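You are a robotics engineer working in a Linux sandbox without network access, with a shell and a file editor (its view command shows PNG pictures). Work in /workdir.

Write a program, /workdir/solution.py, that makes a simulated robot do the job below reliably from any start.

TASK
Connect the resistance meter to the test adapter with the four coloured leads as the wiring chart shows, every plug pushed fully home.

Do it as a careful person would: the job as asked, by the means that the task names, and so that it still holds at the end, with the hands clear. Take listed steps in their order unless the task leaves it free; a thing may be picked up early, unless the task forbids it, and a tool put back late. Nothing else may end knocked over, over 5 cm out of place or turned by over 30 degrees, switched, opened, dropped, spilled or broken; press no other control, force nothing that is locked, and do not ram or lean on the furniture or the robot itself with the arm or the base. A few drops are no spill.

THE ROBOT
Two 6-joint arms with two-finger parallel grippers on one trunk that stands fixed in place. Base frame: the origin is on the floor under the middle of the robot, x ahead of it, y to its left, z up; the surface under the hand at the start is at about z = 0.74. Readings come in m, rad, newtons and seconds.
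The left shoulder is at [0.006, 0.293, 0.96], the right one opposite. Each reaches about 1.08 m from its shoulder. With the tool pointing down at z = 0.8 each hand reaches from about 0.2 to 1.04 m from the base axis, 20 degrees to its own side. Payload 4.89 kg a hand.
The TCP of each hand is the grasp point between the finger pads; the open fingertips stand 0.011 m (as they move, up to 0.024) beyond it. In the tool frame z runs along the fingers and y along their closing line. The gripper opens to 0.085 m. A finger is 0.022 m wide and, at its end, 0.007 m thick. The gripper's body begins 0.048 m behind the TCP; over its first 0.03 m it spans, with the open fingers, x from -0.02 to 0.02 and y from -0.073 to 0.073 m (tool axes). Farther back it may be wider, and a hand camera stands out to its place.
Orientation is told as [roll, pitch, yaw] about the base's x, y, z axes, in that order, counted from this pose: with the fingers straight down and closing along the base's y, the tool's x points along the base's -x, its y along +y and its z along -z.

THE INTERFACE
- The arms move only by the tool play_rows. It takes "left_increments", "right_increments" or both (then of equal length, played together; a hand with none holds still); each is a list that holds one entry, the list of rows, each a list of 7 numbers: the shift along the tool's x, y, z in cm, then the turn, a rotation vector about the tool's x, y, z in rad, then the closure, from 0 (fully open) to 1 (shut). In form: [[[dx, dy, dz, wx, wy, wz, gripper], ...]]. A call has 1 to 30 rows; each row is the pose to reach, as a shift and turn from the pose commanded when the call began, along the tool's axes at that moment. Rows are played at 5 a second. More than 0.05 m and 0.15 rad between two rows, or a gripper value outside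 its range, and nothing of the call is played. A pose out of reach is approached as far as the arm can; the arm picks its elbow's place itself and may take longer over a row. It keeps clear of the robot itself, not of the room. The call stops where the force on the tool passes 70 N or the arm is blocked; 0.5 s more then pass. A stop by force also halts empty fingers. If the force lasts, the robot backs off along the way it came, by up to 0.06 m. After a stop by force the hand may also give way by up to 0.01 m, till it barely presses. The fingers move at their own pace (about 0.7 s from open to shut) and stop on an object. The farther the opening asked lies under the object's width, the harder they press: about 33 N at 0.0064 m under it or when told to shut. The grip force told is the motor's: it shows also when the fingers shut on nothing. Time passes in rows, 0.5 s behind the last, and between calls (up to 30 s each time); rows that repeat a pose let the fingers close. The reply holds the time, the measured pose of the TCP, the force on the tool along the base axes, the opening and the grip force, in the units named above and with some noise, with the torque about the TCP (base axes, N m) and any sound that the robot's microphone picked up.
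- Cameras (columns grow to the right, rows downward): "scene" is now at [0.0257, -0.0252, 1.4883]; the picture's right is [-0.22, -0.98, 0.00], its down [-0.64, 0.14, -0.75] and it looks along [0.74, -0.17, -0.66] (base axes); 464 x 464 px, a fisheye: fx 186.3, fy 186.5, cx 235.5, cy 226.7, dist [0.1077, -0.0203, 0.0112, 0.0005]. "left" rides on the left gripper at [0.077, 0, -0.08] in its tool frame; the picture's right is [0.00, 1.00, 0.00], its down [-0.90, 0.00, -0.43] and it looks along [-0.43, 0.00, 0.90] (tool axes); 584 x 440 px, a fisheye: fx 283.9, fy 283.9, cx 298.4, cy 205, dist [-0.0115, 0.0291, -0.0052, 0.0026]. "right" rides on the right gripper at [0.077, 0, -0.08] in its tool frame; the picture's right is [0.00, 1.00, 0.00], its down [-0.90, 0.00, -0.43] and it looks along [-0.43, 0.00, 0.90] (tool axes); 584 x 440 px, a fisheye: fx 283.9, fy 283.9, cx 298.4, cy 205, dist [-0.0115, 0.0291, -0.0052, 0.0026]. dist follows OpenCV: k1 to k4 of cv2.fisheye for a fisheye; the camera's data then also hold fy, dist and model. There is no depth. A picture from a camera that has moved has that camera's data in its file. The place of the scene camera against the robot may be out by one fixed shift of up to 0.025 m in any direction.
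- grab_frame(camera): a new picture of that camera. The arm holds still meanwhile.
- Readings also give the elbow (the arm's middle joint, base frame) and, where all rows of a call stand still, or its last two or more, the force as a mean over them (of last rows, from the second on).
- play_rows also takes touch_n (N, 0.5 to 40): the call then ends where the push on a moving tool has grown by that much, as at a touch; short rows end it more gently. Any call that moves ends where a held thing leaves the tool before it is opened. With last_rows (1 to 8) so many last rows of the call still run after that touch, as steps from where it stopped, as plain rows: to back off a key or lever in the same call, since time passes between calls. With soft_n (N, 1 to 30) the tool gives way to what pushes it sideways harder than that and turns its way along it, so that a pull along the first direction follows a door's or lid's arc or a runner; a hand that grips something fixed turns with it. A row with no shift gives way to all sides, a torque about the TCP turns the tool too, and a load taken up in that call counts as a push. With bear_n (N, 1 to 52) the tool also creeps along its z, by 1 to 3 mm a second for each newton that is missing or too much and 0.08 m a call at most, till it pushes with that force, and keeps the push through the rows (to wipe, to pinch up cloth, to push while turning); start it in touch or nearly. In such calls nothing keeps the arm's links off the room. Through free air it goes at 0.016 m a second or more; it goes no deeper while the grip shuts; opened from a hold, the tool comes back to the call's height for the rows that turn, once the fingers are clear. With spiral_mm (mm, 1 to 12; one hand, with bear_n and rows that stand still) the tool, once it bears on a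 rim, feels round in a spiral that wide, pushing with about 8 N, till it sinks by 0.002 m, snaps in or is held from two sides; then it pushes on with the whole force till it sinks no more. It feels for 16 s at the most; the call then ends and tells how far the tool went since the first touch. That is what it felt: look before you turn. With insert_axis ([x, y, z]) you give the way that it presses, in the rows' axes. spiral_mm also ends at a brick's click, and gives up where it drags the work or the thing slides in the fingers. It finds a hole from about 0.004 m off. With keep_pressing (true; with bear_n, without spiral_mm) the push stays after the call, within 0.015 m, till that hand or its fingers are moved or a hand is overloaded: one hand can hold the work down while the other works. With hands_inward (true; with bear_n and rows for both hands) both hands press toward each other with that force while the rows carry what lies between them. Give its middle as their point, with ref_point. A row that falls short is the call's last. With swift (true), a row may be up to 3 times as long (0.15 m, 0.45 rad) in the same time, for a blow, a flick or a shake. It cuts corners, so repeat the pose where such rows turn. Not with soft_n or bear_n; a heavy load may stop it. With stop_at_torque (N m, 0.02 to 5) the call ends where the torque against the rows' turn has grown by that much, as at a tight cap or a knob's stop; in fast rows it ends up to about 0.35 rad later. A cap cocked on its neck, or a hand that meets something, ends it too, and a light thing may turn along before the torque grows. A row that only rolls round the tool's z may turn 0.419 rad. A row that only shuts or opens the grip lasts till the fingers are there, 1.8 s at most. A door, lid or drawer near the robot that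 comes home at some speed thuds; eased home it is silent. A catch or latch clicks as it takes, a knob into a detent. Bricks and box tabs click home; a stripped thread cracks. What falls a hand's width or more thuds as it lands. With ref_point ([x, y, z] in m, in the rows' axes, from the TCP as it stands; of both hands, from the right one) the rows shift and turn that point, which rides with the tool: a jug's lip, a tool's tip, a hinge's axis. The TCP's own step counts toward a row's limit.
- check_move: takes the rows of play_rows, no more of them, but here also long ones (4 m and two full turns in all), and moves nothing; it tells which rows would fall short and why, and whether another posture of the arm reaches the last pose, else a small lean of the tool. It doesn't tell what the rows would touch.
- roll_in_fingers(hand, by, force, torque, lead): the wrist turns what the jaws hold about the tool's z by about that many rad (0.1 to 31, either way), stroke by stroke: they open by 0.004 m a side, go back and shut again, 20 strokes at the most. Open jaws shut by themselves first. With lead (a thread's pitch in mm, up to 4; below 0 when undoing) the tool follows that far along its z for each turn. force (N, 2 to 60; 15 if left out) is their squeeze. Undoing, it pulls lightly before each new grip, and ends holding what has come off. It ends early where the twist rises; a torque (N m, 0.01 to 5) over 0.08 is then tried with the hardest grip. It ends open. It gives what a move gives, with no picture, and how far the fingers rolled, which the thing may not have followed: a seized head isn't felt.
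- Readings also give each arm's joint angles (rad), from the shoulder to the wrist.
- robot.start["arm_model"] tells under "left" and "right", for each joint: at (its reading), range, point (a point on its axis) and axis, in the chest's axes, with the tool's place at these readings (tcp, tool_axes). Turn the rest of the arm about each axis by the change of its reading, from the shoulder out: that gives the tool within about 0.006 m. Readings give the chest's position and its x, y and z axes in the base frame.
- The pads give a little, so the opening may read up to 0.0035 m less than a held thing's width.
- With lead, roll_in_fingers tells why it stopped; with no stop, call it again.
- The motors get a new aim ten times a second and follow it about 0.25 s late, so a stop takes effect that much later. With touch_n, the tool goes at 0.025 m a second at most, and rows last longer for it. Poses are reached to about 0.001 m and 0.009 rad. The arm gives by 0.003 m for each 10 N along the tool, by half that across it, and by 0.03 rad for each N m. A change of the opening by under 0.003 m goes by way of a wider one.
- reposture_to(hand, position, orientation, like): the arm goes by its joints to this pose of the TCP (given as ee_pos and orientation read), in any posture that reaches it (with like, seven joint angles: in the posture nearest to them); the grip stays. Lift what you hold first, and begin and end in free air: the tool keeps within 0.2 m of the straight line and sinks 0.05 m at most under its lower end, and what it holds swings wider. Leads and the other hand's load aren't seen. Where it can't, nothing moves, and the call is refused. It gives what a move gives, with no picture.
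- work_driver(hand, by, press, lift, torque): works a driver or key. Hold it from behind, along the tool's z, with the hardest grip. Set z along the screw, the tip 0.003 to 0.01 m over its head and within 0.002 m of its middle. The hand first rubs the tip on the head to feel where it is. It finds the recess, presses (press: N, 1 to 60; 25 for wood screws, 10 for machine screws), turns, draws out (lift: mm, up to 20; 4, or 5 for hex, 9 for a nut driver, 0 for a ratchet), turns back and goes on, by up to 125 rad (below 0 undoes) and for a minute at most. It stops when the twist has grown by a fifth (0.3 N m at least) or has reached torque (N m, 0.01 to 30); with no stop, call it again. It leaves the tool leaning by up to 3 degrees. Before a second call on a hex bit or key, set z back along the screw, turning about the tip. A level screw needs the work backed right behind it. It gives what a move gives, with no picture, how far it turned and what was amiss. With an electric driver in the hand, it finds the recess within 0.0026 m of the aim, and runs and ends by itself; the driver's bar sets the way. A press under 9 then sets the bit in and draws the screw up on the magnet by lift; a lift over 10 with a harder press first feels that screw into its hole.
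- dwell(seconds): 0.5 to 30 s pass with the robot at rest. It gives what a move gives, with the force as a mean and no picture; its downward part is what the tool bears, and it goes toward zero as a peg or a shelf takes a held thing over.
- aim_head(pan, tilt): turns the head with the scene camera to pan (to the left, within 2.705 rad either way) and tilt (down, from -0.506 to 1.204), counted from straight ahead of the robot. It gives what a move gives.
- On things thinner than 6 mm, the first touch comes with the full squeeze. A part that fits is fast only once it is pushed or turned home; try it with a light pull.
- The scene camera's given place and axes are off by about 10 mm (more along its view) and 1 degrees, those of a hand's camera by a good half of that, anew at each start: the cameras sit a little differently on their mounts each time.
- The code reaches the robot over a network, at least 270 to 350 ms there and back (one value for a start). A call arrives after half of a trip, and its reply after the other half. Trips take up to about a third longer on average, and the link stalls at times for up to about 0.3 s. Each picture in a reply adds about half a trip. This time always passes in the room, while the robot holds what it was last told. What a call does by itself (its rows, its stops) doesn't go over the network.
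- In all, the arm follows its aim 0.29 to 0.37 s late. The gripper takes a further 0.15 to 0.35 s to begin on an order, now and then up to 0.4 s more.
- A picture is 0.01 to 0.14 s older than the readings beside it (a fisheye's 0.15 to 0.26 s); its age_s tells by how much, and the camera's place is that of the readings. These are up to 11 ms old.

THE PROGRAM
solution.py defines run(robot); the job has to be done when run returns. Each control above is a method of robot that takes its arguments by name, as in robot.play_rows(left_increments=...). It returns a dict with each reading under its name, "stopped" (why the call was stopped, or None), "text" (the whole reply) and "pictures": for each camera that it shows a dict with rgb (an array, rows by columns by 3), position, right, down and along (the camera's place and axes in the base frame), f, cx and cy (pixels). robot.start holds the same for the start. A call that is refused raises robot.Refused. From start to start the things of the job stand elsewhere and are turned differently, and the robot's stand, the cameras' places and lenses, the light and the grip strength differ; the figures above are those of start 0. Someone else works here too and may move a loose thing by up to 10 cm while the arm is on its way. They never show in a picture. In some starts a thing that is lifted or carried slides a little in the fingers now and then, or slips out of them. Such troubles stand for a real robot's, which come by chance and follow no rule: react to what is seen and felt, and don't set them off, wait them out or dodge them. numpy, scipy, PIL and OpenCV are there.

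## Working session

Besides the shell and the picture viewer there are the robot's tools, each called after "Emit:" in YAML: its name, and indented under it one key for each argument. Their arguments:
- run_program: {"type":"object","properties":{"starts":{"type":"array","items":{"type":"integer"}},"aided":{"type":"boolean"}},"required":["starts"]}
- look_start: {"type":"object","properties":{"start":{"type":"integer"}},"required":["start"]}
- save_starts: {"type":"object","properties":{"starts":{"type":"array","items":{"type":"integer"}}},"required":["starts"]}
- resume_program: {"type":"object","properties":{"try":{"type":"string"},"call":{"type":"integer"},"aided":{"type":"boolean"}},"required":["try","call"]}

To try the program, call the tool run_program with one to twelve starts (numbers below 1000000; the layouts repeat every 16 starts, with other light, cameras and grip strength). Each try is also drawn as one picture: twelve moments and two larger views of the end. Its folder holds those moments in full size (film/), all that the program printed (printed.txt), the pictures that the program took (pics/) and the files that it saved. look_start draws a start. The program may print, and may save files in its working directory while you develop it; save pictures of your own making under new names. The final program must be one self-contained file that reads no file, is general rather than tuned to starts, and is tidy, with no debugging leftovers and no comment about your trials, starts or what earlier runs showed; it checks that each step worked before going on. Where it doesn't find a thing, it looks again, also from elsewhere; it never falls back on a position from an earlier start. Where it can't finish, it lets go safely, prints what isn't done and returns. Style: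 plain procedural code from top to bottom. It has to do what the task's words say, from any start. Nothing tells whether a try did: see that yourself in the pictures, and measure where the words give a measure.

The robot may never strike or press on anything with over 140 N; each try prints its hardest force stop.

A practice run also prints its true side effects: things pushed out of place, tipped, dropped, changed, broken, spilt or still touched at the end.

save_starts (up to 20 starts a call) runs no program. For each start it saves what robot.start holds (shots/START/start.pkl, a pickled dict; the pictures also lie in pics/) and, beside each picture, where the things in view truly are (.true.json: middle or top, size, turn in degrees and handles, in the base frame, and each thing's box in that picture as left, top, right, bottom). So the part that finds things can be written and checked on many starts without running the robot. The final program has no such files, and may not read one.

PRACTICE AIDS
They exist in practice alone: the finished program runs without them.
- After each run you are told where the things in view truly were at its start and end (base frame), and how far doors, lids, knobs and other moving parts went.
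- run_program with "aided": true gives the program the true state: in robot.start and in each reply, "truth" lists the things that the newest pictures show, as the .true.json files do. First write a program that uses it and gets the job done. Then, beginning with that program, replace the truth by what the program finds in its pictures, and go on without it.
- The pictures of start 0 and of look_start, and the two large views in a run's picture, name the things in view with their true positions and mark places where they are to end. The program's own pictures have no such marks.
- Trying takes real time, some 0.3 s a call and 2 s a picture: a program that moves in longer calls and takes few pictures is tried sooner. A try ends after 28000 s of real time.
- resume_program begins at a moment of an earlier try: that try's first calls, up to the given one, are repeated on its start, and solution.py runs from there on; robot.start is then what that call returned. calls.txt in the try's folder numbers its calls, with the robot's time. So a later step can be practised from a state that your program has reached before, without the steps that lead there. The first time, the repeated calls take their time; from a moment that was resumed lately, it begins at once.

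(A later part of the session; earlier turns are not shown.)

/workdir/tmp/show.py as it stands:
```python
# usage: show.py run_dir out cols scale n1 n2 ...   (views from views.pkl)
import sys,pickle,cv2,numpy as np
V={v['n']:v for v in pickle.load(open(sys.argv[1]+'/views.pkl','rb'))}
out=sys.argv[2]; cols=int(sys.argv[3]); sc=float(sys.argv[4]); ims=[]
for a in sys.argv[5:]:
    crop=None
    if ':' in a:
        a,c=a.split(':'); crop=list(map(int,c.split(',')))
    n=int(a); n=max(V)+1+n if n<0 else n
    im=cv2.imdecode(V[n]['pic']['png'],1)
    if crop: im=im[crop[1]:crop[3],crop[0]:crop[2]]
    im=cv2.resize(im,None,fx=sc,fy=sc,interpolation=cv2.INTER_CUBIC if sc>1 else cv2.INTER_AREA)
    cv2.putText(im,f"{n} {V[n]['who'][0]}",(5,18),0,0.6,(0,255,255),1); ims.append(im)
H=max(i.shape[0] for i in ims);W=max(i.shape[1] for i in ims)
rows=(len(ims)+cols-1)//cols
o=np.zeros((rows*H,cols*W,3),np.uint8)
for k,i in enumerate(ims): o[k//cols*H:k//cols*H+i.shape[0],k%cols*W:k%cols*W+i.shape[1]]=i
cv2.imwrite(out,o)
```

```bash
cd /workdir; python3 tmp/brief.py runs/017_start32 | cut -c1-260; awk '/advance yellow 4/{exit} 1' runs/017_start32/log.txt | cut -c1-220;  python3 tmp/show.py runs/017_start32 tmp/a.png 3 0.85 1 2 4 8 20 24
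```

```text
## runs/017_start32
 POP unplug5) -> None~ MAKEWAY
797s c316 advance yellow 4 | R~ sp ok 1.3(v4)
874s c337 advance green 7 | R fetch c349 R ok
936s c367 advance green 2 | R~ ok
1019s c388 advance red 6 | R~ sp ok
1071s c406 advance red 0 | R~ fetch c419 R sp ok
1146s c438 advance black 5 | !p on the black plug reads 2.9 mm! NOFETCH c448 nopose(v36)~ POP unplug3) -> None~ sp ok LAYOUT c491 NOFETCH NOFETCH POP unplug3) -> None ok inf(v53) inf(v54) inf(v55) LAYOUT
1448s c544 advance black 5 | nopose(v68) nopose(v69) nopose(v70) nopose(v71) POP unplug3) -> None ok inf(v72) inf(v73) 1.4(v74) POP unplug3 sweep1 ok inf(v75) inf(v76) inf(v77) LAYOUT
1635s c622 advance black 5 | nopose(v90) nopose(v91) nopose(v92) nopose(v93) POP unplug3) -> None ok LAYOUT c675 ! something beside the black plug! NOFETCH
1789s c683 advance black 5 | NOFETCH !p on the black plug reads 3.9 mm! NOFETCH c722 R~ !ne, as far along as the tool got! NOFETCH~ c762 nopose(v133) nopose(v139) NOFETCH nopose(v141) nopose(v142)~ !ne, as far along as the tool got! !ne, as far along as the to
2096s c813 advance black 3 | R ok
2152s c834 advance black 5 | !p on the black plug reads 0.2 mm! NOFETCH c870 nopose(v168) nopose(v174) nopose(v175) nopose(v176) nopose(v177)~ POP unplug3) -> None~ ok 4.1(v178) LAYOUT
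2396s c927 inspect | 10.0(v181) 1.3(v182) inf(v182) 1.3(v185)
2417s c939 advance black 5 | nopose(v198) nopose(v199) NOFETCH nopose(v201) POP unplug3) -> None ok inf(v202) LAYOUT c994 NOFETCH nopose(v217) NOFETCH POP unplug3) -> None sp ok inf(v219) LAYOUT
[ 736.4 v0 c304]    play r 13 {} ([ 851.7 -279.3  916.5], rpy[-0.   5.7  0. ]) err [-0.5  0.9 -0.5] [ 2. -1.  0.] F [-0.5, -0.6, -0.1] gap 0.0301  
[ 736.4 v1 c305]    view r make_way 
[ 736.4 v1 c305] cable_area ([ 805.1 -279.3  784.8], black) -> 64.05496 
[ 736.4 v1 c305] standing_grip (5, black, 0.0000) -> (<black [ 805.  -323.3  801.8] a[  -0.   -0. -100.] m0.00>, ([ 786.7 -323.3  819.1], rpy[  0. -45.   0.])) 
[ 739.9 v1 c306]    play r 10 {} ([ 744.2 -323.3  861.6], rpy[  0. -45.  -0.]) err [-1.7  0.1 -1.4] [ 4.  -1.6  0. ] F [0.0, -0.3, 0.4] gap 0.0265  
[ 741.8 v1 c307]    play r 5 {} ([ 786.7 -323.3  819.1], rpy[  0. -45.  -0.]) err [-1.1 -1.  -0.3] [ 2.   0.4 -0. ] F [-0.5, 0.4, 0.0] gap 0.0265  
[ 743.8 v1 c308]    play r 2 {} ([ 786.7 -323.3  819.1], rpy[  0. -45.  -0.]) err [-1.2 -0.7 -0.4] [-0.  -1.6  0. ] F [-0.6, 2.3, -0.3] gap 0.0142  
[ 745.0 v1 c309]    play r 1 {} ([ 786.7 -323.3  847.1], rpy[  0. -45.  -0.]) err [-0.3  0.7  0.8] [ 3.  -1.6  0. ] F [0.1, -0.1, 0.2] gap 0.014  ['heard: pop']
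[ 745.0 v1 c309] unplug (right, 5) -> None 
[ 760.7 v1 c310]    play r 13 {'touch_n': 12.0} ([ 685.5 -181.3 1147.1], rpy[  0.  -45.1  -0. ]) err [-2.5 -1.4 -0.3] [ 4.  3. -0.] F [0.6, -0.1, -1.6] gap 0.014  
[ 763.6 v1 c311]    play r 2 {'touch_n': 12.0} ([ 685.5 -181.3 1197.1], rpy[  0.  -45.1  -0. ]) err [-2.5 -0.6  1.5] [ 4.  1. -0.] F [0.4, -0.3, -2.3] gap 0.014  
[ 763.6 v1 c311] free_spot  -> ([ 664.3 -227.2  765.9], rpy[ 0.  44.9 56.7]) cpu 6.9
[ 789.8 v1 c312]    play r 18 {'touch_n': 12.0} ([ 664.3 -227.2  779.9], rpy[-0.  44.9 56.7]) err [-0.3 -0.8  0.3] [ 4.3 -1.8  4.7] F [-0.1, 0.0, -0.2] gap 0.014  
[ 791.8 v1 c313]    play r 4 {'touch_n': 2.5} ([ 664.3 -227.2  764.9], rpy[-0.  44.9 56.7]) err [-0.1 -0.2  2.8] [ 5.  -1.8  4. ] F [0.5, -0.2, 0.9] gap 0.014 row 4 (right hand): touch 
[ 793.7 v1 c314]    play r 2 {} ([ 664.2 -227.4  767.7], rpy[-0.5 44.8 56.4]) err [ 0.  -0.1  0.1] [-1.4  0.   1.4] F [-0.2, 0.7, -0.2] gap 0.0301  
[ 795.2 v1 c315]    play r 3 {} ([ 664.2 -227.4  817.7], rpy[-0.5 44.8 56.4]) err [ 0.1  1.  -1.8] [-1.4 -2.   1.4] F [0.0, -0.1, -0.3] gap 0.0301  
[ 795.2 v1 c315] lay_down (right, ([ 664.3 -227.2  765.9], rpy[ 0.  44.9 56.7])) -> None 
[ 796.7 v1 c316]    play r 3 {} ([ 664.2 -227.4  867.7], rpy[-0.5 44.8 56.4]) err [-0.3  0.2  0.6] [-1.4 -2.   1.4] F [-0.3, -0.4, -0.1] gap 0.0301  
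[ 796.7 v1 c316] recover (5) -> None cpu 7.1
[ 796.7 v1 c316] make_way (4) -> None cpu 7.4
```

View /workdir/tmp/a.png

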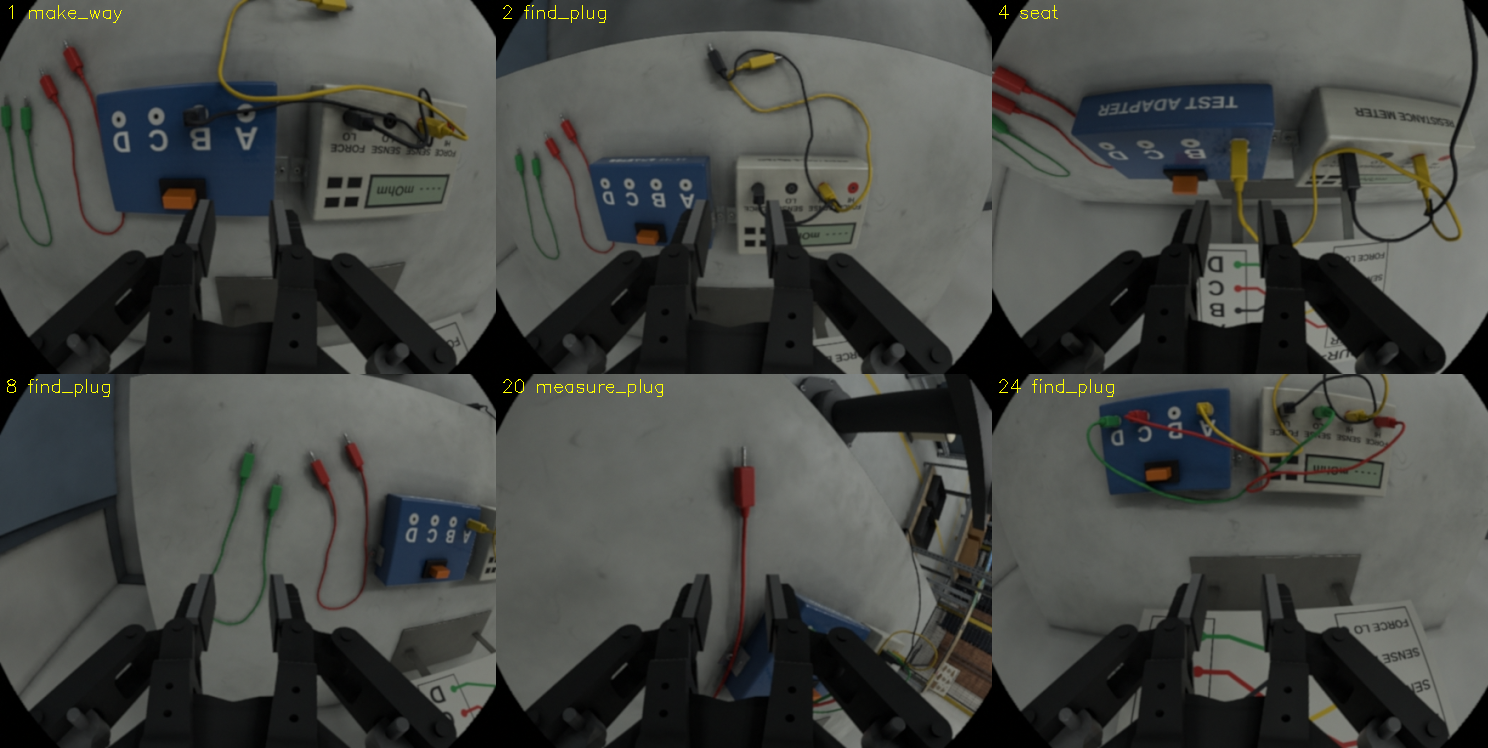

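```bash
cd /workdir && wc -l src/*.py && cat build.sh && cat src/80_job.py
```

```text
  138 src/10_head.py
   48 src/20_colour.py
  102 src/30_sockets.py
   37 src/35_chart.py
  201 src/40_plugs.py
  256 src/50_motion.py
  187 src/60_survey.py
  407 src/70_handling.py
  165 src/80_job.py
 1541 total
#!/bin/bash
cd /workdir; cat src/*.py > solution.py; [ "$1" = final ] || cat dev/appendix.py $2 >> solution.py; python3 -m py_compile solution.py && wc -l solution.py
# ---------------------------------------------------------------- the job

def recover(job, socket):
    """After a step that went wrong: lays down what a hand still holds and lifts the hands."""
    for hand in HANDS:
        try:
            if job.held[hand] is not None and holds_plug(job, hand):
                carry(job, hand, [shifted(job.aim[hand], UP * LIFT)])
                goal = free_spot(job, hand, job.held[hand], job.source, socket)
                if goal is not None:
                    lay_down(job, hand, goal)
        except Trouble as trouble:
            print(trouble)
        if job.held[hand] is not None and holds_plug(job, hand):
            let_go(job, hand, job.aim[hand][0][2] - job.table)
        if job.held[hand] is not None:
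            job.loose.insert(0, held_in_base(job, hand))
            job.held[hand] = None
        if job.gap[hand] == 0:
            set_gap(job, hand, OPEN_GAP)
        if job.aim[hand][0][2] < job.table + 0.1:
            move(job, hand, [shifted(job.aim[hand], UP * LIFT)], step=0.025)


def make_way(job, socket):
    """If a connected lead lies across the empty socket, unplugs its nearer end and lays that in front of the other."""
    job.view = look_down(job, "right", job.sockets[socket], 0.22)
    areas = {colour: cable_area(job.view, job.sockets[socket], colour)
             for colour in COLOURS if job.view is not None and len(anchors_of(job, colour)) == 2}
    if max(areas.values(), default=0) < 20:
        return
    colour = max(areas, key=areas.get)
    near, far = job.wiring[colour][::1 if socket < 4 else -1]
    print(f"the {colour} lead is in the way and comes out of {SOCKET_NAMES[near]} for now")
    front = job.sockets[far] - 0.1 * AHEAD
    try:
        unplug(job, "right", near)
        job.source, job.tangled = make_plug(colour, front, lying_axes(np.pi)), True
        carry(job, "right", [upright_pose(job, "right", tip) for tip in (job.sockets[near] + UP * 0.12, front + UP * 0.3)])
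    except Trouble as trouble:
        print(trouble)
    recover(job, near)


def advance(job, colour, socket):
    """Finds a loose plug and plugs it in, or else moves it to where it can be taken for that."""
    for job.view, plug in islice(find_plug(job, colour, socket), 2):
        forget(job, plug)
        grip = working_grip(job, plug, inserting_hands(job, colour, socket))
        if grip is not None and misses_at(job, plug) < 2:
            pick(job, grip[0], plug, grip[1], OPEN_GAP)
            bring_over(job, grip[0], socket)
            seat(job, grip[0], socket)
            return
        if fetch(job, plug, socket):
            return
        job.loose.append(plug)
    if not anchors_of(job, colour):
        raise Trouble(f"no loose {colour} plug was found that can be gripped")
    lay_out(job, colour)


def connect(job, colour):
    """Plugs in both ends of a lead, first at the box that it lies nearer to."""
    for _ in range(12):
        places = [plug.centre for plug in job.loose if plug.colour == colour] or job.sockets
        empty = [socket for socket in job.wiring[colour] if socket not in job.seated]
        if not empty:
            return
        socket = min(empty, key=lambda index: np.linalg.norm(job.sockets[index] - np.mean(places, axis=0)))
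        try:
            advance(job, colour, socket)
        except Trouble as trouble:
            print(trouble)
            recover(job, socket)
            if isinstance(trouble, Blocked) and socket not in job.seated:
                make_way(job, socket)
        if socket in job.seated:
            print(f"{colour} plug is in {SOCKET_NAMES[socket]}")
            job.tried, job.missed = [], []


def lead_order(job, over):
    """Short links first, as long ones hang in the way; but a lead that lies over another goes before it."""
    order, left = [], sorted(COLOURS, key=lambda colour: np.linalg.norm(np.subtract(*job.sockets[list(job.wiring[colour])])))
    while left:
        uppers = [colour for colour in left if over[colour, left[0]] > over[left[0], colour]]
        order.append((uppers + left)[0])
        left.remove(order[-1])
    return order


def uncover_sockets(job, order):
    """Clears the sockets of loose leads that would still lie there when the sockets' turn comes."""
    for _ in range(4):
        view = look_down(job, "right", job.sockets.mean(axis=0) + 0.03 * AHEAD)
        covered = [socket for socket, colour in ([] if view is None else cables_on_sockets(view, job.sockets))
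                   if order.index(colour) > order.index(lead_of(job, socket))]
        if not covered:
            return
        try:
            wipe(job, covered[0])
        except Trouble as trouble:
            print(trouble)
            recover(job, covered[0])


def inspect(job):
    """Looks at every plug in its socket, and plugs those in anew that have come out or stand too high."""
    for four in (range(4), range(4, 8)):
        middle = job.sockets[four].mean(axis=0)
        view = look_down(job, "right", middle, 0.25)
        for socket in [] if view is None else ring_pixels(view, job.sockets, 0.002):
            job.seated.pop(socket, None)
        view = look(job, "right", middle + UP * PLUG_LENGTH, 0.2, [(0, -1.0, 0), (0, -0.85, 0)], of_bench=False)
        for socket in set(four) & set(job.seated):
            try:
                rises = rises_of(job, "right", socket, view, 2.5 * HOME_TOLERANCE)
                if len(rises) > 1:
                    unplug(job, "right", socket, min(rises))
                    seat(job, "right", socket)
            except Trouble as trouble:
                print(trouble)
                recover(job, socket)


def new_job(robot):
    job = SimpleNamespace(robot=robot, reading=robot.start, arms={hand: describe_arm(robot.start, hand) for hand in HANDS},
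                          mount={hand: np.zeros(6) for hand in HANDS}, grey={}, gap=dict.fromkeys(HANDS, OPEN_GAP),
                          table=NOMINAL_TABLE, sockets=None, boxes=[], edge_x=None, chart_x=None, wiring=None,
                          held=dict.fromkeys(HANDS), source=None, view=None, loose=[], seated={}, tried=[], missed=[],
                          snapped=False, tangled=False)
    job.aim = {hand: measured(job, hand) for hand in HANDS}
    return job


def connect_all(job, order):
    for _ in range(4):
        for colour in order:
            connect(job, colour)
        inspect(job)
        if len(job.seated) == 8:
            return


def run(robot):
    job = new_job(robot)
    try:
        locate_sockets(job)
        job.wiring = read_wiring(job)
        calibrate_left(job)
        order = lead_order(job, survey(job))
        uncover_sockets(job, order)
        connect_all(job, order)
    except Trouble as trouble:
        print(trouble)
    for hand in HANDS:
        try:
            if job.held[hand] is not None:
                let_go(job, hand, job.aim[hand][0][2] - job.table)
            park(job, hand)
        except Trouble as trouble:
            print(trouble)
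    empty = [name for socket, name in enumerate(SOCKET_NAMES) if socket not in job.seated]
    print("not done: no plug is home in " + ", ".join(empty) if empty else "all eight plugs are home")
```

```bash
cd /workdir && cat src/70_handling.py
```

```text
# ---------------------------------------------------------------- planning grips

def grip_axes(closing, lean):
    """Tool axes that close along a line and point down, leaning by an angle toward the camera's side."""
    down = unit(closing * closing[2] - UP)
    along = turn(closing * lean) @ down
    return np.column_stack([np.cross(closing, along), closing, along])


def grip_pose(job, plug, axes, shift, gap):
    """The pose with the fingertips low beside the plug's body but clear of what it lies on, or None."""
    tip = plug.centre + np.cross(UP, axes[:, 1]) * shift - UP * 0.005
    position = tip - axes[:, 2] * finger_reach(PLUG_WIDTH)
    lowest = min(placed(hand_points(width), (position, axes))[:, 2].min() for width in (gap, PLUG_WIDTH))
    rise = max(support_under(job, plug.centre) + 0.002 - lowest, 0)
    if rise > 0.005 + FINGER_HALF_WIDTH * abs(axes[2, 0]):
        return None
    return position + UP * rise, axes


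def grip_room(job, plug, pose, gap):
    """The least clearance of the hand at a grip on the plug, less the margins that it needs."""
    points = np.vstack([placed(hand_points(width), pose) for width in (gap, PLUG_WIDTH)])
    others = [plug_block(other) for other in job.loose if np.linalg.norm(other.centre - plug.centre) > 0.012]
    beside = [block for block in fixed_blocks(job) if block_distance(plug.centre - UP * 0.012, block) > 0]
    return min(clearance(points, beside) - 0.004, clearance(points, others) - 0.001)


def lift_in_reach(job, hand, pose):
    return in_reach(job, hand, pose) and in_reach(job, hand, shifted(pose, UP * LIFT))


def inserting_hands(job, colour, socket):
    """The hands that can bring a plug of this colour to the socket."""
    farthest = job.sockets[socket] + ([0.09, 0, 0.12] if anchors_of(job, colour) else [0, 0, 0.05])
    return [hand for hand in HANDS if in_reach(job, hand, (farthest, tool_axes(pitch=-WORKING_LEANS[0])), 0.5)]


def working_grip(job, plug, hands):
    """(hand, pose) of a leaning grip from which the plug can go into a socket, or None."""
    pitch = np.arcsin(plug.axes[2, 0])
    if not -0.65 < pitch < 0.3:
        return None
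    for lean, hand in product(WORKING_LEANS, hands):
        axes = grip_axes(unit(np.cross(plug.axes[:, 0], UP)), lean + pitch)
        if lift_in_reach(job, hand, (plug.centre + UP * 0.004 - axes[:, 2] * finger_reach(PLUG_WIDTH), axes)):
            pose = grip_pose(job, plug, axes, 0.002, OPEN_GAP)
            if pose is not None and grip_room(job, plug, pose, OPEN_GAP) > 0:
                return hand, pose
    return None


def fetching_grips(job, hand, plug):
    """Grips that will do for moving the plug, as (pose, opening), the best first."""
    sides = [unit(axis * [sign, sign, 0]) for axis in plug.axes.T[1:] for sign in (1, -1) if abs(axis[2]) < 0.72]
    shifts = (0, 0.008, -0.008) + ((0.014, -0.014) if abs(plug.axes[2, 0]) < 0.3 else ())
    options = []
    for side, roll, lean in product(sides, (0, 0.12, -0.12, 0.22, -0.22), (0, -0.25, 0.25, -0.5, 0.5)):
        axes = grip_axes(unit(side + UP * roll), lean)
        if in_reach(job, hand, (plug.centre + UP * 0.02, axes), 0.0):
            cost = abs(yaw_of(axes)) * 0.4 + abs(roll) * 5 + abs(lean)
            options += [(cost + abs(shift) * 60 + (OPEN_GAP - gap) * 40, axes, shift, gap)
                        for shift in shifts for gap in (OPEN_GAP, 0.022)]
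    for _, axes, shift, gap in sorted(options, key=lambda option: option[0]):
        pose = grip_pose(job, plug, axes, shift, gap)
        if pose is not None and lift_in_reach(job, hand, pose) and grip_room(job, plug, pose, gap) > 0:
            yield pose, gap


def in_hand(plug, pose):
    """The plug in tool axes, as the closing fingers centre and square it."""
    centre = (plug.centre - pose[0]) @ pose[1] * [1, 0, 1]
    along = unit(plug.axes[:, 0] @ pose[1] * [1, 0, 1])
    side = np.array([0.0, -1.0 if along[0] > 0 else 1.0, 0.0])
    return make_plug(plug.colour, centre, np.column_stack([along, side, np.cross(along, side)]))


# ---------------------------------------------------------------- choosing where to lay a plug

def laying_pose(held, spot):
    """The tool's pose that lays the held plug as the spot shows, as nearly as the grip allows."""
    along = held.axes[:, 0]
    forward = 1 if along[0] > 0 else -1
    lean = np.clip(np.arctan2(along[2], abs(along[0])), -0.6, WORKING_LEANS[0]) * forward
    axes = grip_axes(np.cross(spot.axes[:, 0], UP) * forward, lean)
    depth = -(np.vstack([BODY_CORNERS, PIN_TIP]) @ (axes @ held.axes).T)[:, 2].min()
    return spot.centre + UP * (depth - PLUG_WIDTH / 2) - axes @ held.centre, axes


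def clutter(view, spot, colours, margin):
    """The area that leads of these colours seem to cover within a margin around a spot."""
    step = 0.002
    grid = level_grid(np.zeros(3), PLUG_LENGTH / 2 + margin, PLUG_WIDTH / 2 + margin, step)
    pixels = project(view, spot.centre - UP * 0.005 + grid @ spot.axes.T)
    shown = sample(view.clear, pixels) > 0.5
    return sum(((sample(view.maps[colour], pixels) > 0.6) & shown).sum() for colour in set(colours) - {spot.colour}) * step ** 2


def spots_near(job, source):
    """(cost, pose, turn against its cable) for a plug on the bench; straining the cable or nearing the edge costs."""
    start = source.centre * [1, 1, 0] + UP * (job.table + PLUG_WIDTH / 2)
    along = source.axes[:, 0] * [1, 1, 0]
    tail = start - 0.15 * along
    mates = [plug for plug in job.loose if plug.colour == source.colour]
    options = []
    for x, y in product(job.edge_x + np.arange(0.05, 0.22, 0.015), start[1] + np.arange(-0.36, 0.37, 0.02)):
        centre = np.array([x, y, start[2]])
        tether = max((np.linalg.norm(centre - anchor) for anchor in anchors_of(job, source.colour)), default=0)
        if not on_bench(job, centre) or clearance(centre[None], job.boxes) < 0.03 or tether > CABLE_LENGTH - 0.12:
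            continue
        trail = centre - tail
        foremost = min([x] + [mate.centre[0] + x - start[0] for mate in mates])
        cost = (np.linalg.norm(centre - start) + 2 * max(np.linalg.norm(start - tail) - np.linalg.norm(trail), 0)
                + (4 if mates else 1.5) * max(job.edge_x + 0.1 - foremost, 0) + 2 * max(tether - 0.6 * CABLE_LENGTH, 0))
        for off in np.radians([0, 20, -20, 40, -40, 60, -60]):
            spot = make_plug(source.colour, centre, lying_axes(np.arctan2(trail[1], trail[0]) + off))
            repeats = sum(np.linalg.norm(centre - tried) < 0.035 for tried in job.tried)
            options.append((cost + abs(off) * (0.2 if mates else 0.08) + 0.15 * repeats, spot, off))
    return sorted(options, key=lambda option: option[0])


def free_spot(job, hand, held, source, socket):
    """The pose that lays the held plug where the working grip is possible even if it springs back a little."""
    hands = inserting_hands(job, held.colour, socket)
    others = [plug_block(other) for other in job.loose if other.colour != held.colour]

    def fit_for_use(spot, spring):
        sprung = [make_plug(spot.colour, spot.centre - 0.012 * spot.axes[:, 0], turn(UP * angle) @ spot.axes)
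                  for angle in (spring + 0.25, spring - 0.25)]
        pose = laying_pose(held, spot)
        return (all(working_grip(job, plug, hands) for plug in sprung + [spot]) and lift_in_reach(job, hand, pose)
                and clearance(spot.centre[None], others) > 0.025 and grip_room(job, spot, pose, OPEN_GAP) > 0.003)

    spots, loose = spots_near(job, source), job.loose
    job.loose = [plug for plug in loose if plug.colour != held.colour]
    for springiness in (0.7, 0):
        options = list(islice(((cost + 700 * clutter(job.view, spot, COLOURS, 0.017), spot)
                               for cost, spot, off in spots if fit_for_use(spot, -springiness * off)), 25))
        if options:
            break
    job.loose = loose
    return laying_pose(held, min(options, key=lambda option: option[0])[1]) if options else None


# ---------------------------------------------------------------- picking and laying down

def forget(job, plug):
    job.loose = [other for other in job.loose
                 if other.colour != plug.colour or np.linalg.norm(other.centre - plug.centre) > 0.015]


def misses_at(job, plug):
    """How many grips have failed where the plug lies."""
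    return sum(np.linalg.norm(place - plug.centre) < 0.012 for place in job.missed)


def holds_plug(job, hand):
    """Whether the fingers are shut on a plug, across its flats or its corners."""
    return job.gap[hand] == 0 and PLUG_WIDTH - 0.0035 < gap_of(job, hand) < PLUG_WIDTH * np.sqrt(2) + 0.001


def close_on(job, hand, plug):
    set_gap(job, hand, 0.0)
    if not holds_plug(job, hand):
        raise Trouble(f"the grip on the {plug.colour} plug reads {gap_of(job, hand) * 1000:.1f} mm")
    job.held[hand] = in_hand(plug, measured(job, hand))


def pick(job, hand, plug, pose, gap):
    """Grips the plug where it lies."""
    job.gap[hand], job.source = gap, plug
    job.tangled = clutter(job.view, plug, job.seated.values(), 0.05) > 0.012 ** 2
    job.loose.append(plug)
    job.missed.append(plug.centre)
    travel(job, hand, shifted(pose, UP * LIFT))
    move(job, hand, [shifted(pose, UP * 0.018)], step=0.02)
    stopped = play(job, hand, poses_between(job.aim[hand], pose, 0.005) + [pose], touch_n=5.0)
    if stopped and measured(job, hand)[0][2] > pose[0][2] + 0.003:
        raise Trouble(f"the fingers met something beside the {plug.colour} plug")
    if not stopped:
        make_good(job, hand, pose)
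    close_on(job, hand, plug)
    if PLUG_WIDTH + 0.0015 < gap_of(job, hand) < PLUG_WIDTH + 0.004:
        job.held[hand] = None
        raise Trouble(f"a cable is caught beside the {plug.colour} plug")
    job.missed.pop()
    forget(job, plug)


def carry(job, hand, waypoints, rest=0):
    """Moves with a plug in the fingers: slowly and ready to stop if they may have caught another lead as well."""
    move(job, hand, waypoints, step=0.032, rest=rest, **({"touch_n": 12.0} if job.tangled else {}))
    if not holds_plug(job, hand):
        raise Trouble("the plug slipped out of the fingers")


def held_in_base(job, hand):
    position, axes = measured(job, hand)
    held = job.held[hand]
    return make_plug(held.colour, position + axes @ held.centre, axes @ held.axes)


def let_go(job, hand, depth):
    """Lowers the held plug by the depth, or till it touches something, and lets go of it."""
    poses = poses_between(job.aim[hand], shifted(job.aim[hand], -UP * depth), max(0.004, depth / 28))
    play(job, hand, poses, touch_n=2.5)
    laid = held_in_base(job, hand)
    job.loose.insert(0, laid)
    job.tried.append(laid.centre)
    job.held[hand] = None
    set_gap(job, hand, OPEN_GAP)
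    move(job, hand, [shifted(job.aim[hand], UP * LIFT)], step=0.025)


def lay_down(job, hand, pose):
    """Carries the held plug to the pose, as low as is safe, and leaves it there."""
    points = hand_points(PLUG_WIDTH)[::3]
    for height in job.table + np.array([0.06, 0.09, 0.13, 0.17]):
        ends = [(np.append(end[0][:2], max(end[0][2] + 0.02, height)), end[1]) for end in (job.aim[hand], pose)]
        path = [within_reach(job, hand, between) for between in poses_between(*ends, 0.02)]
        if all(clearance(placed(points, between), fixed_blocks(job)) > 0.025 for between in path):
            break
    carry(job, hand, ends + [shifted(pose, UP * 0.014)])
    let_go(job, hand, 0.015)


def fetch(job, plug, socket):
    """Moves a plug to where it can be taken with the working grip. Returns whether there was a way."""
    first = nearer_hand(job, plug.centre + LEFTWARD * (job.sockets[socket, 1] if socket >= 4 else 0) / 2)
    for hand in (first, other_hand(first)):
        grips = list(islice(fetching_grips(job, hand, plug), 12 + 5 * misses_at(job, plug)))
        for pose, gap in grips[min(5 * misses_at(job, plug), len(grips) - 1)::4]:
            goal = free_spot(job, hand, in_hand(plug, pose), plug, socket)
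            if goal is not None:
                pick(job, hand, plug, pose, gap)
                lay_down(job, hand, goal)
                return True
    return False


# ---------------------------------------------------------------- plugging in

def upright_pose(job, hand, tip):
    """The tool's pose that holds the plug upright with its pin's tip at a point."""
    held = job.held[hand]
    along = held.axes[:, 0]
    axes = tool_axes(pitch=-np.arctan2(along[0], along[2]))
    return tip - axes @ (held.centre + held.axes @ PIN_TIP), axes


def pin_tip(job, hand):
    plug = held_in_base(job, hand)
    return plug.centre + plug.axes @ PIN_TIP


def bring_over(job, hand, socket):
    """Carries the plug to above the socket. A second plug lays its cable behind the empty sockets that it spans."""
    target, start = job.sockets[socket], pin_tip(job, hand)
    colour = job.held[hand].colour
    anchors = anchors_of(job, colour)
    front = target + [-0.05, 0, 0.09 if anchors else 0.06]
    tips = [np.array([min(start[0], front[0]), start[1], front[2]]), front]
    first, last = job.wiring[colour]
    if anchors and any(between not in job.seated for between in range(first + 1, last)):
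        behind = target + [0.11, 0, 0.07]
        span = np.linalg.norm((behind - anchors[0])[:2])
        rise = np.sqrt(max((CABLE_LENGTH - 0.12) ** 2 - span ** 2, 0.09 ** 2))
        tips += [np.append(behind[:2], anchors[0][2] + rise), behind]
    tips += [target + UP * 0.045, target + UP * 0.008]
    carry(job, hand, [shifted(job.aim[hand], UP * LIFT)] + [upright_pose(job, hand, tip) for tip in tips])


def lower_pin(job, hand, point, depth, force):
    """Lowers the pin at a point, to a depth under it or till it meets the force. Returns whether it did."""
    poses = poses_between(job.aim[hand], upright_pose(job, hand, point - UP * depth), 0.002)
    return bool(play(job, hand, poses + poses[-1:], touch_n=force))


def press_down(job, hand):
    play(job, hand, poses_between(job.aim[hand], shifted(job.aim[hand], -UP * 0.036), 0.002), touch_n=PUSH)


def standing_grip(job, socket, colour, rise):
    """The plug that stands the rise out of the socket, and the pose for gripping it."""
    plug = make_plug(colour, job.sockets[socket] + UP * (PLUG_LENGTH / 2 + rise), STANDING_AXES)
    axes = tool_axes(pitch=-WORKING_LEANS[0])
    return plug, (plug.centre - 0.001 * AHEAD - axes[:, 2] * finger_reach(PLUG_WIDTH), axes)


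def push_home(job, hand, socket):
    """Lowers the pin into the socket, feeling for the hole if it misses. Returns whether it snapped in.

    The last push comes from a new grip: a plug that is held at a slant jams short of home.
    """
    target = job.sockets[socket]
    job.snapped = False
    if not lower_pin(job, hand, target, 0.011, 6.0):
        press_down(job, hand)
    if not job.snapped:
        down = [float(value) for value in -UP @ job.aim[hand][1]]
        sank = play(job, hand, [job.aim[hand]] * 3, bear_n=PUSH + 2, spiral_mm=6.0, insert_axis=down)
        if not job.snapped and not (sank and pin_tip(job, hand)[2] < target[2] - 0.008):
            return False
    depth = PIN_LENGTH if job.snapped else min(target[2] - pin_tip(job, hand)[2], PIN_LENGTH)
    plug, pose = standing_grip(job, socket, job.held[hand].colour, PIN_LENGTH - depth)
    set_gap(job, hand, STANDING_GAP)
    move(job, hand, [pose], rest=1)
    close_on(job, hand, plug)
    press_down(job, hand)
    return job.snapped


def sweep(job, hand, socket, direction):
    """Comes in anew and draws the pin over the box to push cables off the socket, backward (1) or forward (-1)."""
    target = job.sockets[socket]
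    start, end = target + [-0.022 * direction, 0.005, 0], target + [0.04 if direction > 0 else -0.027, 0.005, 0]
    approach = [[-0.09, 0, 0.08], [-0.09, 0, 0.012]] if direction > 0 else [[0.09, 0, 0.08], [0.04, 0, 0.03]]
    tips = [target + UP * 0.08] + [target + shift for shift in approach] + [start + UP * 0.012]
    carry(job, hand, [upright_pose(job, hand, tip) for tip in tips])
    lower_pin(job, hand, start, 0.008, 2.5)
    height = min(pin_tip(job, hand)[2] - target[2], 0.002) + 0.0008
    poses = [job.aim[hand]]
    for point in (start, end, target):
        poses += poses_between(poses[-1], upright_pose(job, hand, point + UP * height), 0.0055)
    play(job, hand, poses[1:], touch_n=8.0)
    carry(job, hand, [upright_pose(job, hand, target + UP * (height + 0.002))])


def wipe(job, socket):
    """Pushes a loose cable off the socket and over the box's front edge with the closed fingertips."""
    start = job.sockets[socket] + [0.036, 0, finger_reach(0.0)], TOOL_DOWN
    job.gap["right"] = 0.0
    travel(job, "right", shifted(start, UP * LIFT))
    move(job, "right", [shifted(start, UP * 0.012)], step=0.02)
    play(job, "right", poses_between(job.aim["right"], shifted(start, -UP * 0.006), 0.002), touch_n=3.0)
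    start = shifted(start, UP * (min(measured(job, "right")[0][2] - start[0][2], 0.002) + 0.001))
    play(job, "right", [start] + poses_between(start, shifted(start, -0.085 * AHEAD), 0.005), touch_n=10.0)
    job.gap["right"] = OPEN_GAP
    move(job, "right", [shifted(job.aim["right"], UP * LIFT)], step=0.025)


def release_standing(job, hand, socket):
    """Lets go of the plug in its socket and draws the hand back."""
    job.seated[socket] = job.held[hand].colour
    job.held[hand], job.tangled = None, False
    set_gap(job, hand, STANDING_GAP)
    aim = job.aim[hand]
    move(job, hand, [shifted(aim, -0.08 * aim[1][:, 2])], step=0.025, rest=1)


def unplug(job, hand, socket, rise=0.0):
    """Grips the plug that stands in the socket, the rise out of it, and pulls it out."""
    plug, pose = standing_grip(job, socket, job.seated[socket], rise)
    job.gap[hand], job.source = STANDING_GAP, plug
    travel(job, hand, shifted(pose, -0.06 * pose[1][:, 2]))
    move(job, hand, [pose], step=0.012)
    close_on(job, hand, plug)
    del job.seated[socket]
    carry(job, hand, [shifted(job.aim[hand], UP * 0.028)])


def rises_of(job, hand, socket, view, tolerance):
    """How far the plug seems to stand out of its socket, from the view and from both sides; empty once it shows home."""
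    place, rises = job.sockets[socket], []
    for yaw in (None, 0.35, -0.35):
        if yaw is not None:
            view = look(job, hand, place + UP * PLUG_LENGTH, 0.19, [(0, -1.0, yaw), (0, -0.85, yaw)], of_bench=False)
        rise = None if view is None else height_above_home(view, place, job.seated[socket])
        if rise is not None and rise < tolerance:
            return []
        if rise is not None:
            rises.append(rise)
    return rises


def seat(job, hand, socket):
    """Pushes the plug that is held above the socket home, clearing cables from under it if need be."""
    colour = job.held[hand].colour
    for direction in (0, 1, -1):
        if direction:
            sweep(job, hand, socket, direction)
        if push_home(job, hand, socket):
            release_standing(job, hand, socket)
            rises = rises_of(job, hand, socket, take_view(job, hand, False), HOME_TOLERANCE)
            if not rises:
                return
            unplug(job, hand, socket, min(rises))
        else:
            carry(job, hand, [shifted(job.aim[hand], UP * 0.025)])
    raise Blocked(f"the {colour} plug doesn't go home in {SOCKET_NAMES[socket]}")


def lay_out(job, colour):
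    """Unplugs a lead's first end to lift the other out of where it is and lay it on the open bench."""
    socket = next(socket for socket in job.seated if job.seated[socket] == colour)
    target = job.sockets[socket]
    outward = 1 if socket < 4 else -1
    spot = np.array([job.edge_x + 0.12, job.sockets[0 if socket < 4 else 7, 1] + outward * 0.13, job.table])
    unplug(job, "right", socket)
    tips = [target + UP * 0.1, target + UP * 0.4, spot + UP * 0.52]
    carry(job, "right", [upright_pose(job, "right", tip) for tip in tips], rest=8)
    job.loose = [plug for plug in job.loose if plug.colour != colour] + [make_plug(colour, spot, lying_axes(outward * np.pi / 2))]
    tips = [spot + UP * 0.38, target + [-0.06, outward * 0.06, 0.12], target + UP * 0.045, target + UP * 0.008]
    carry(job, "right", [upright_pose(job, "right", tip) for tip in tips])
    seat(job, "right", socket)
```

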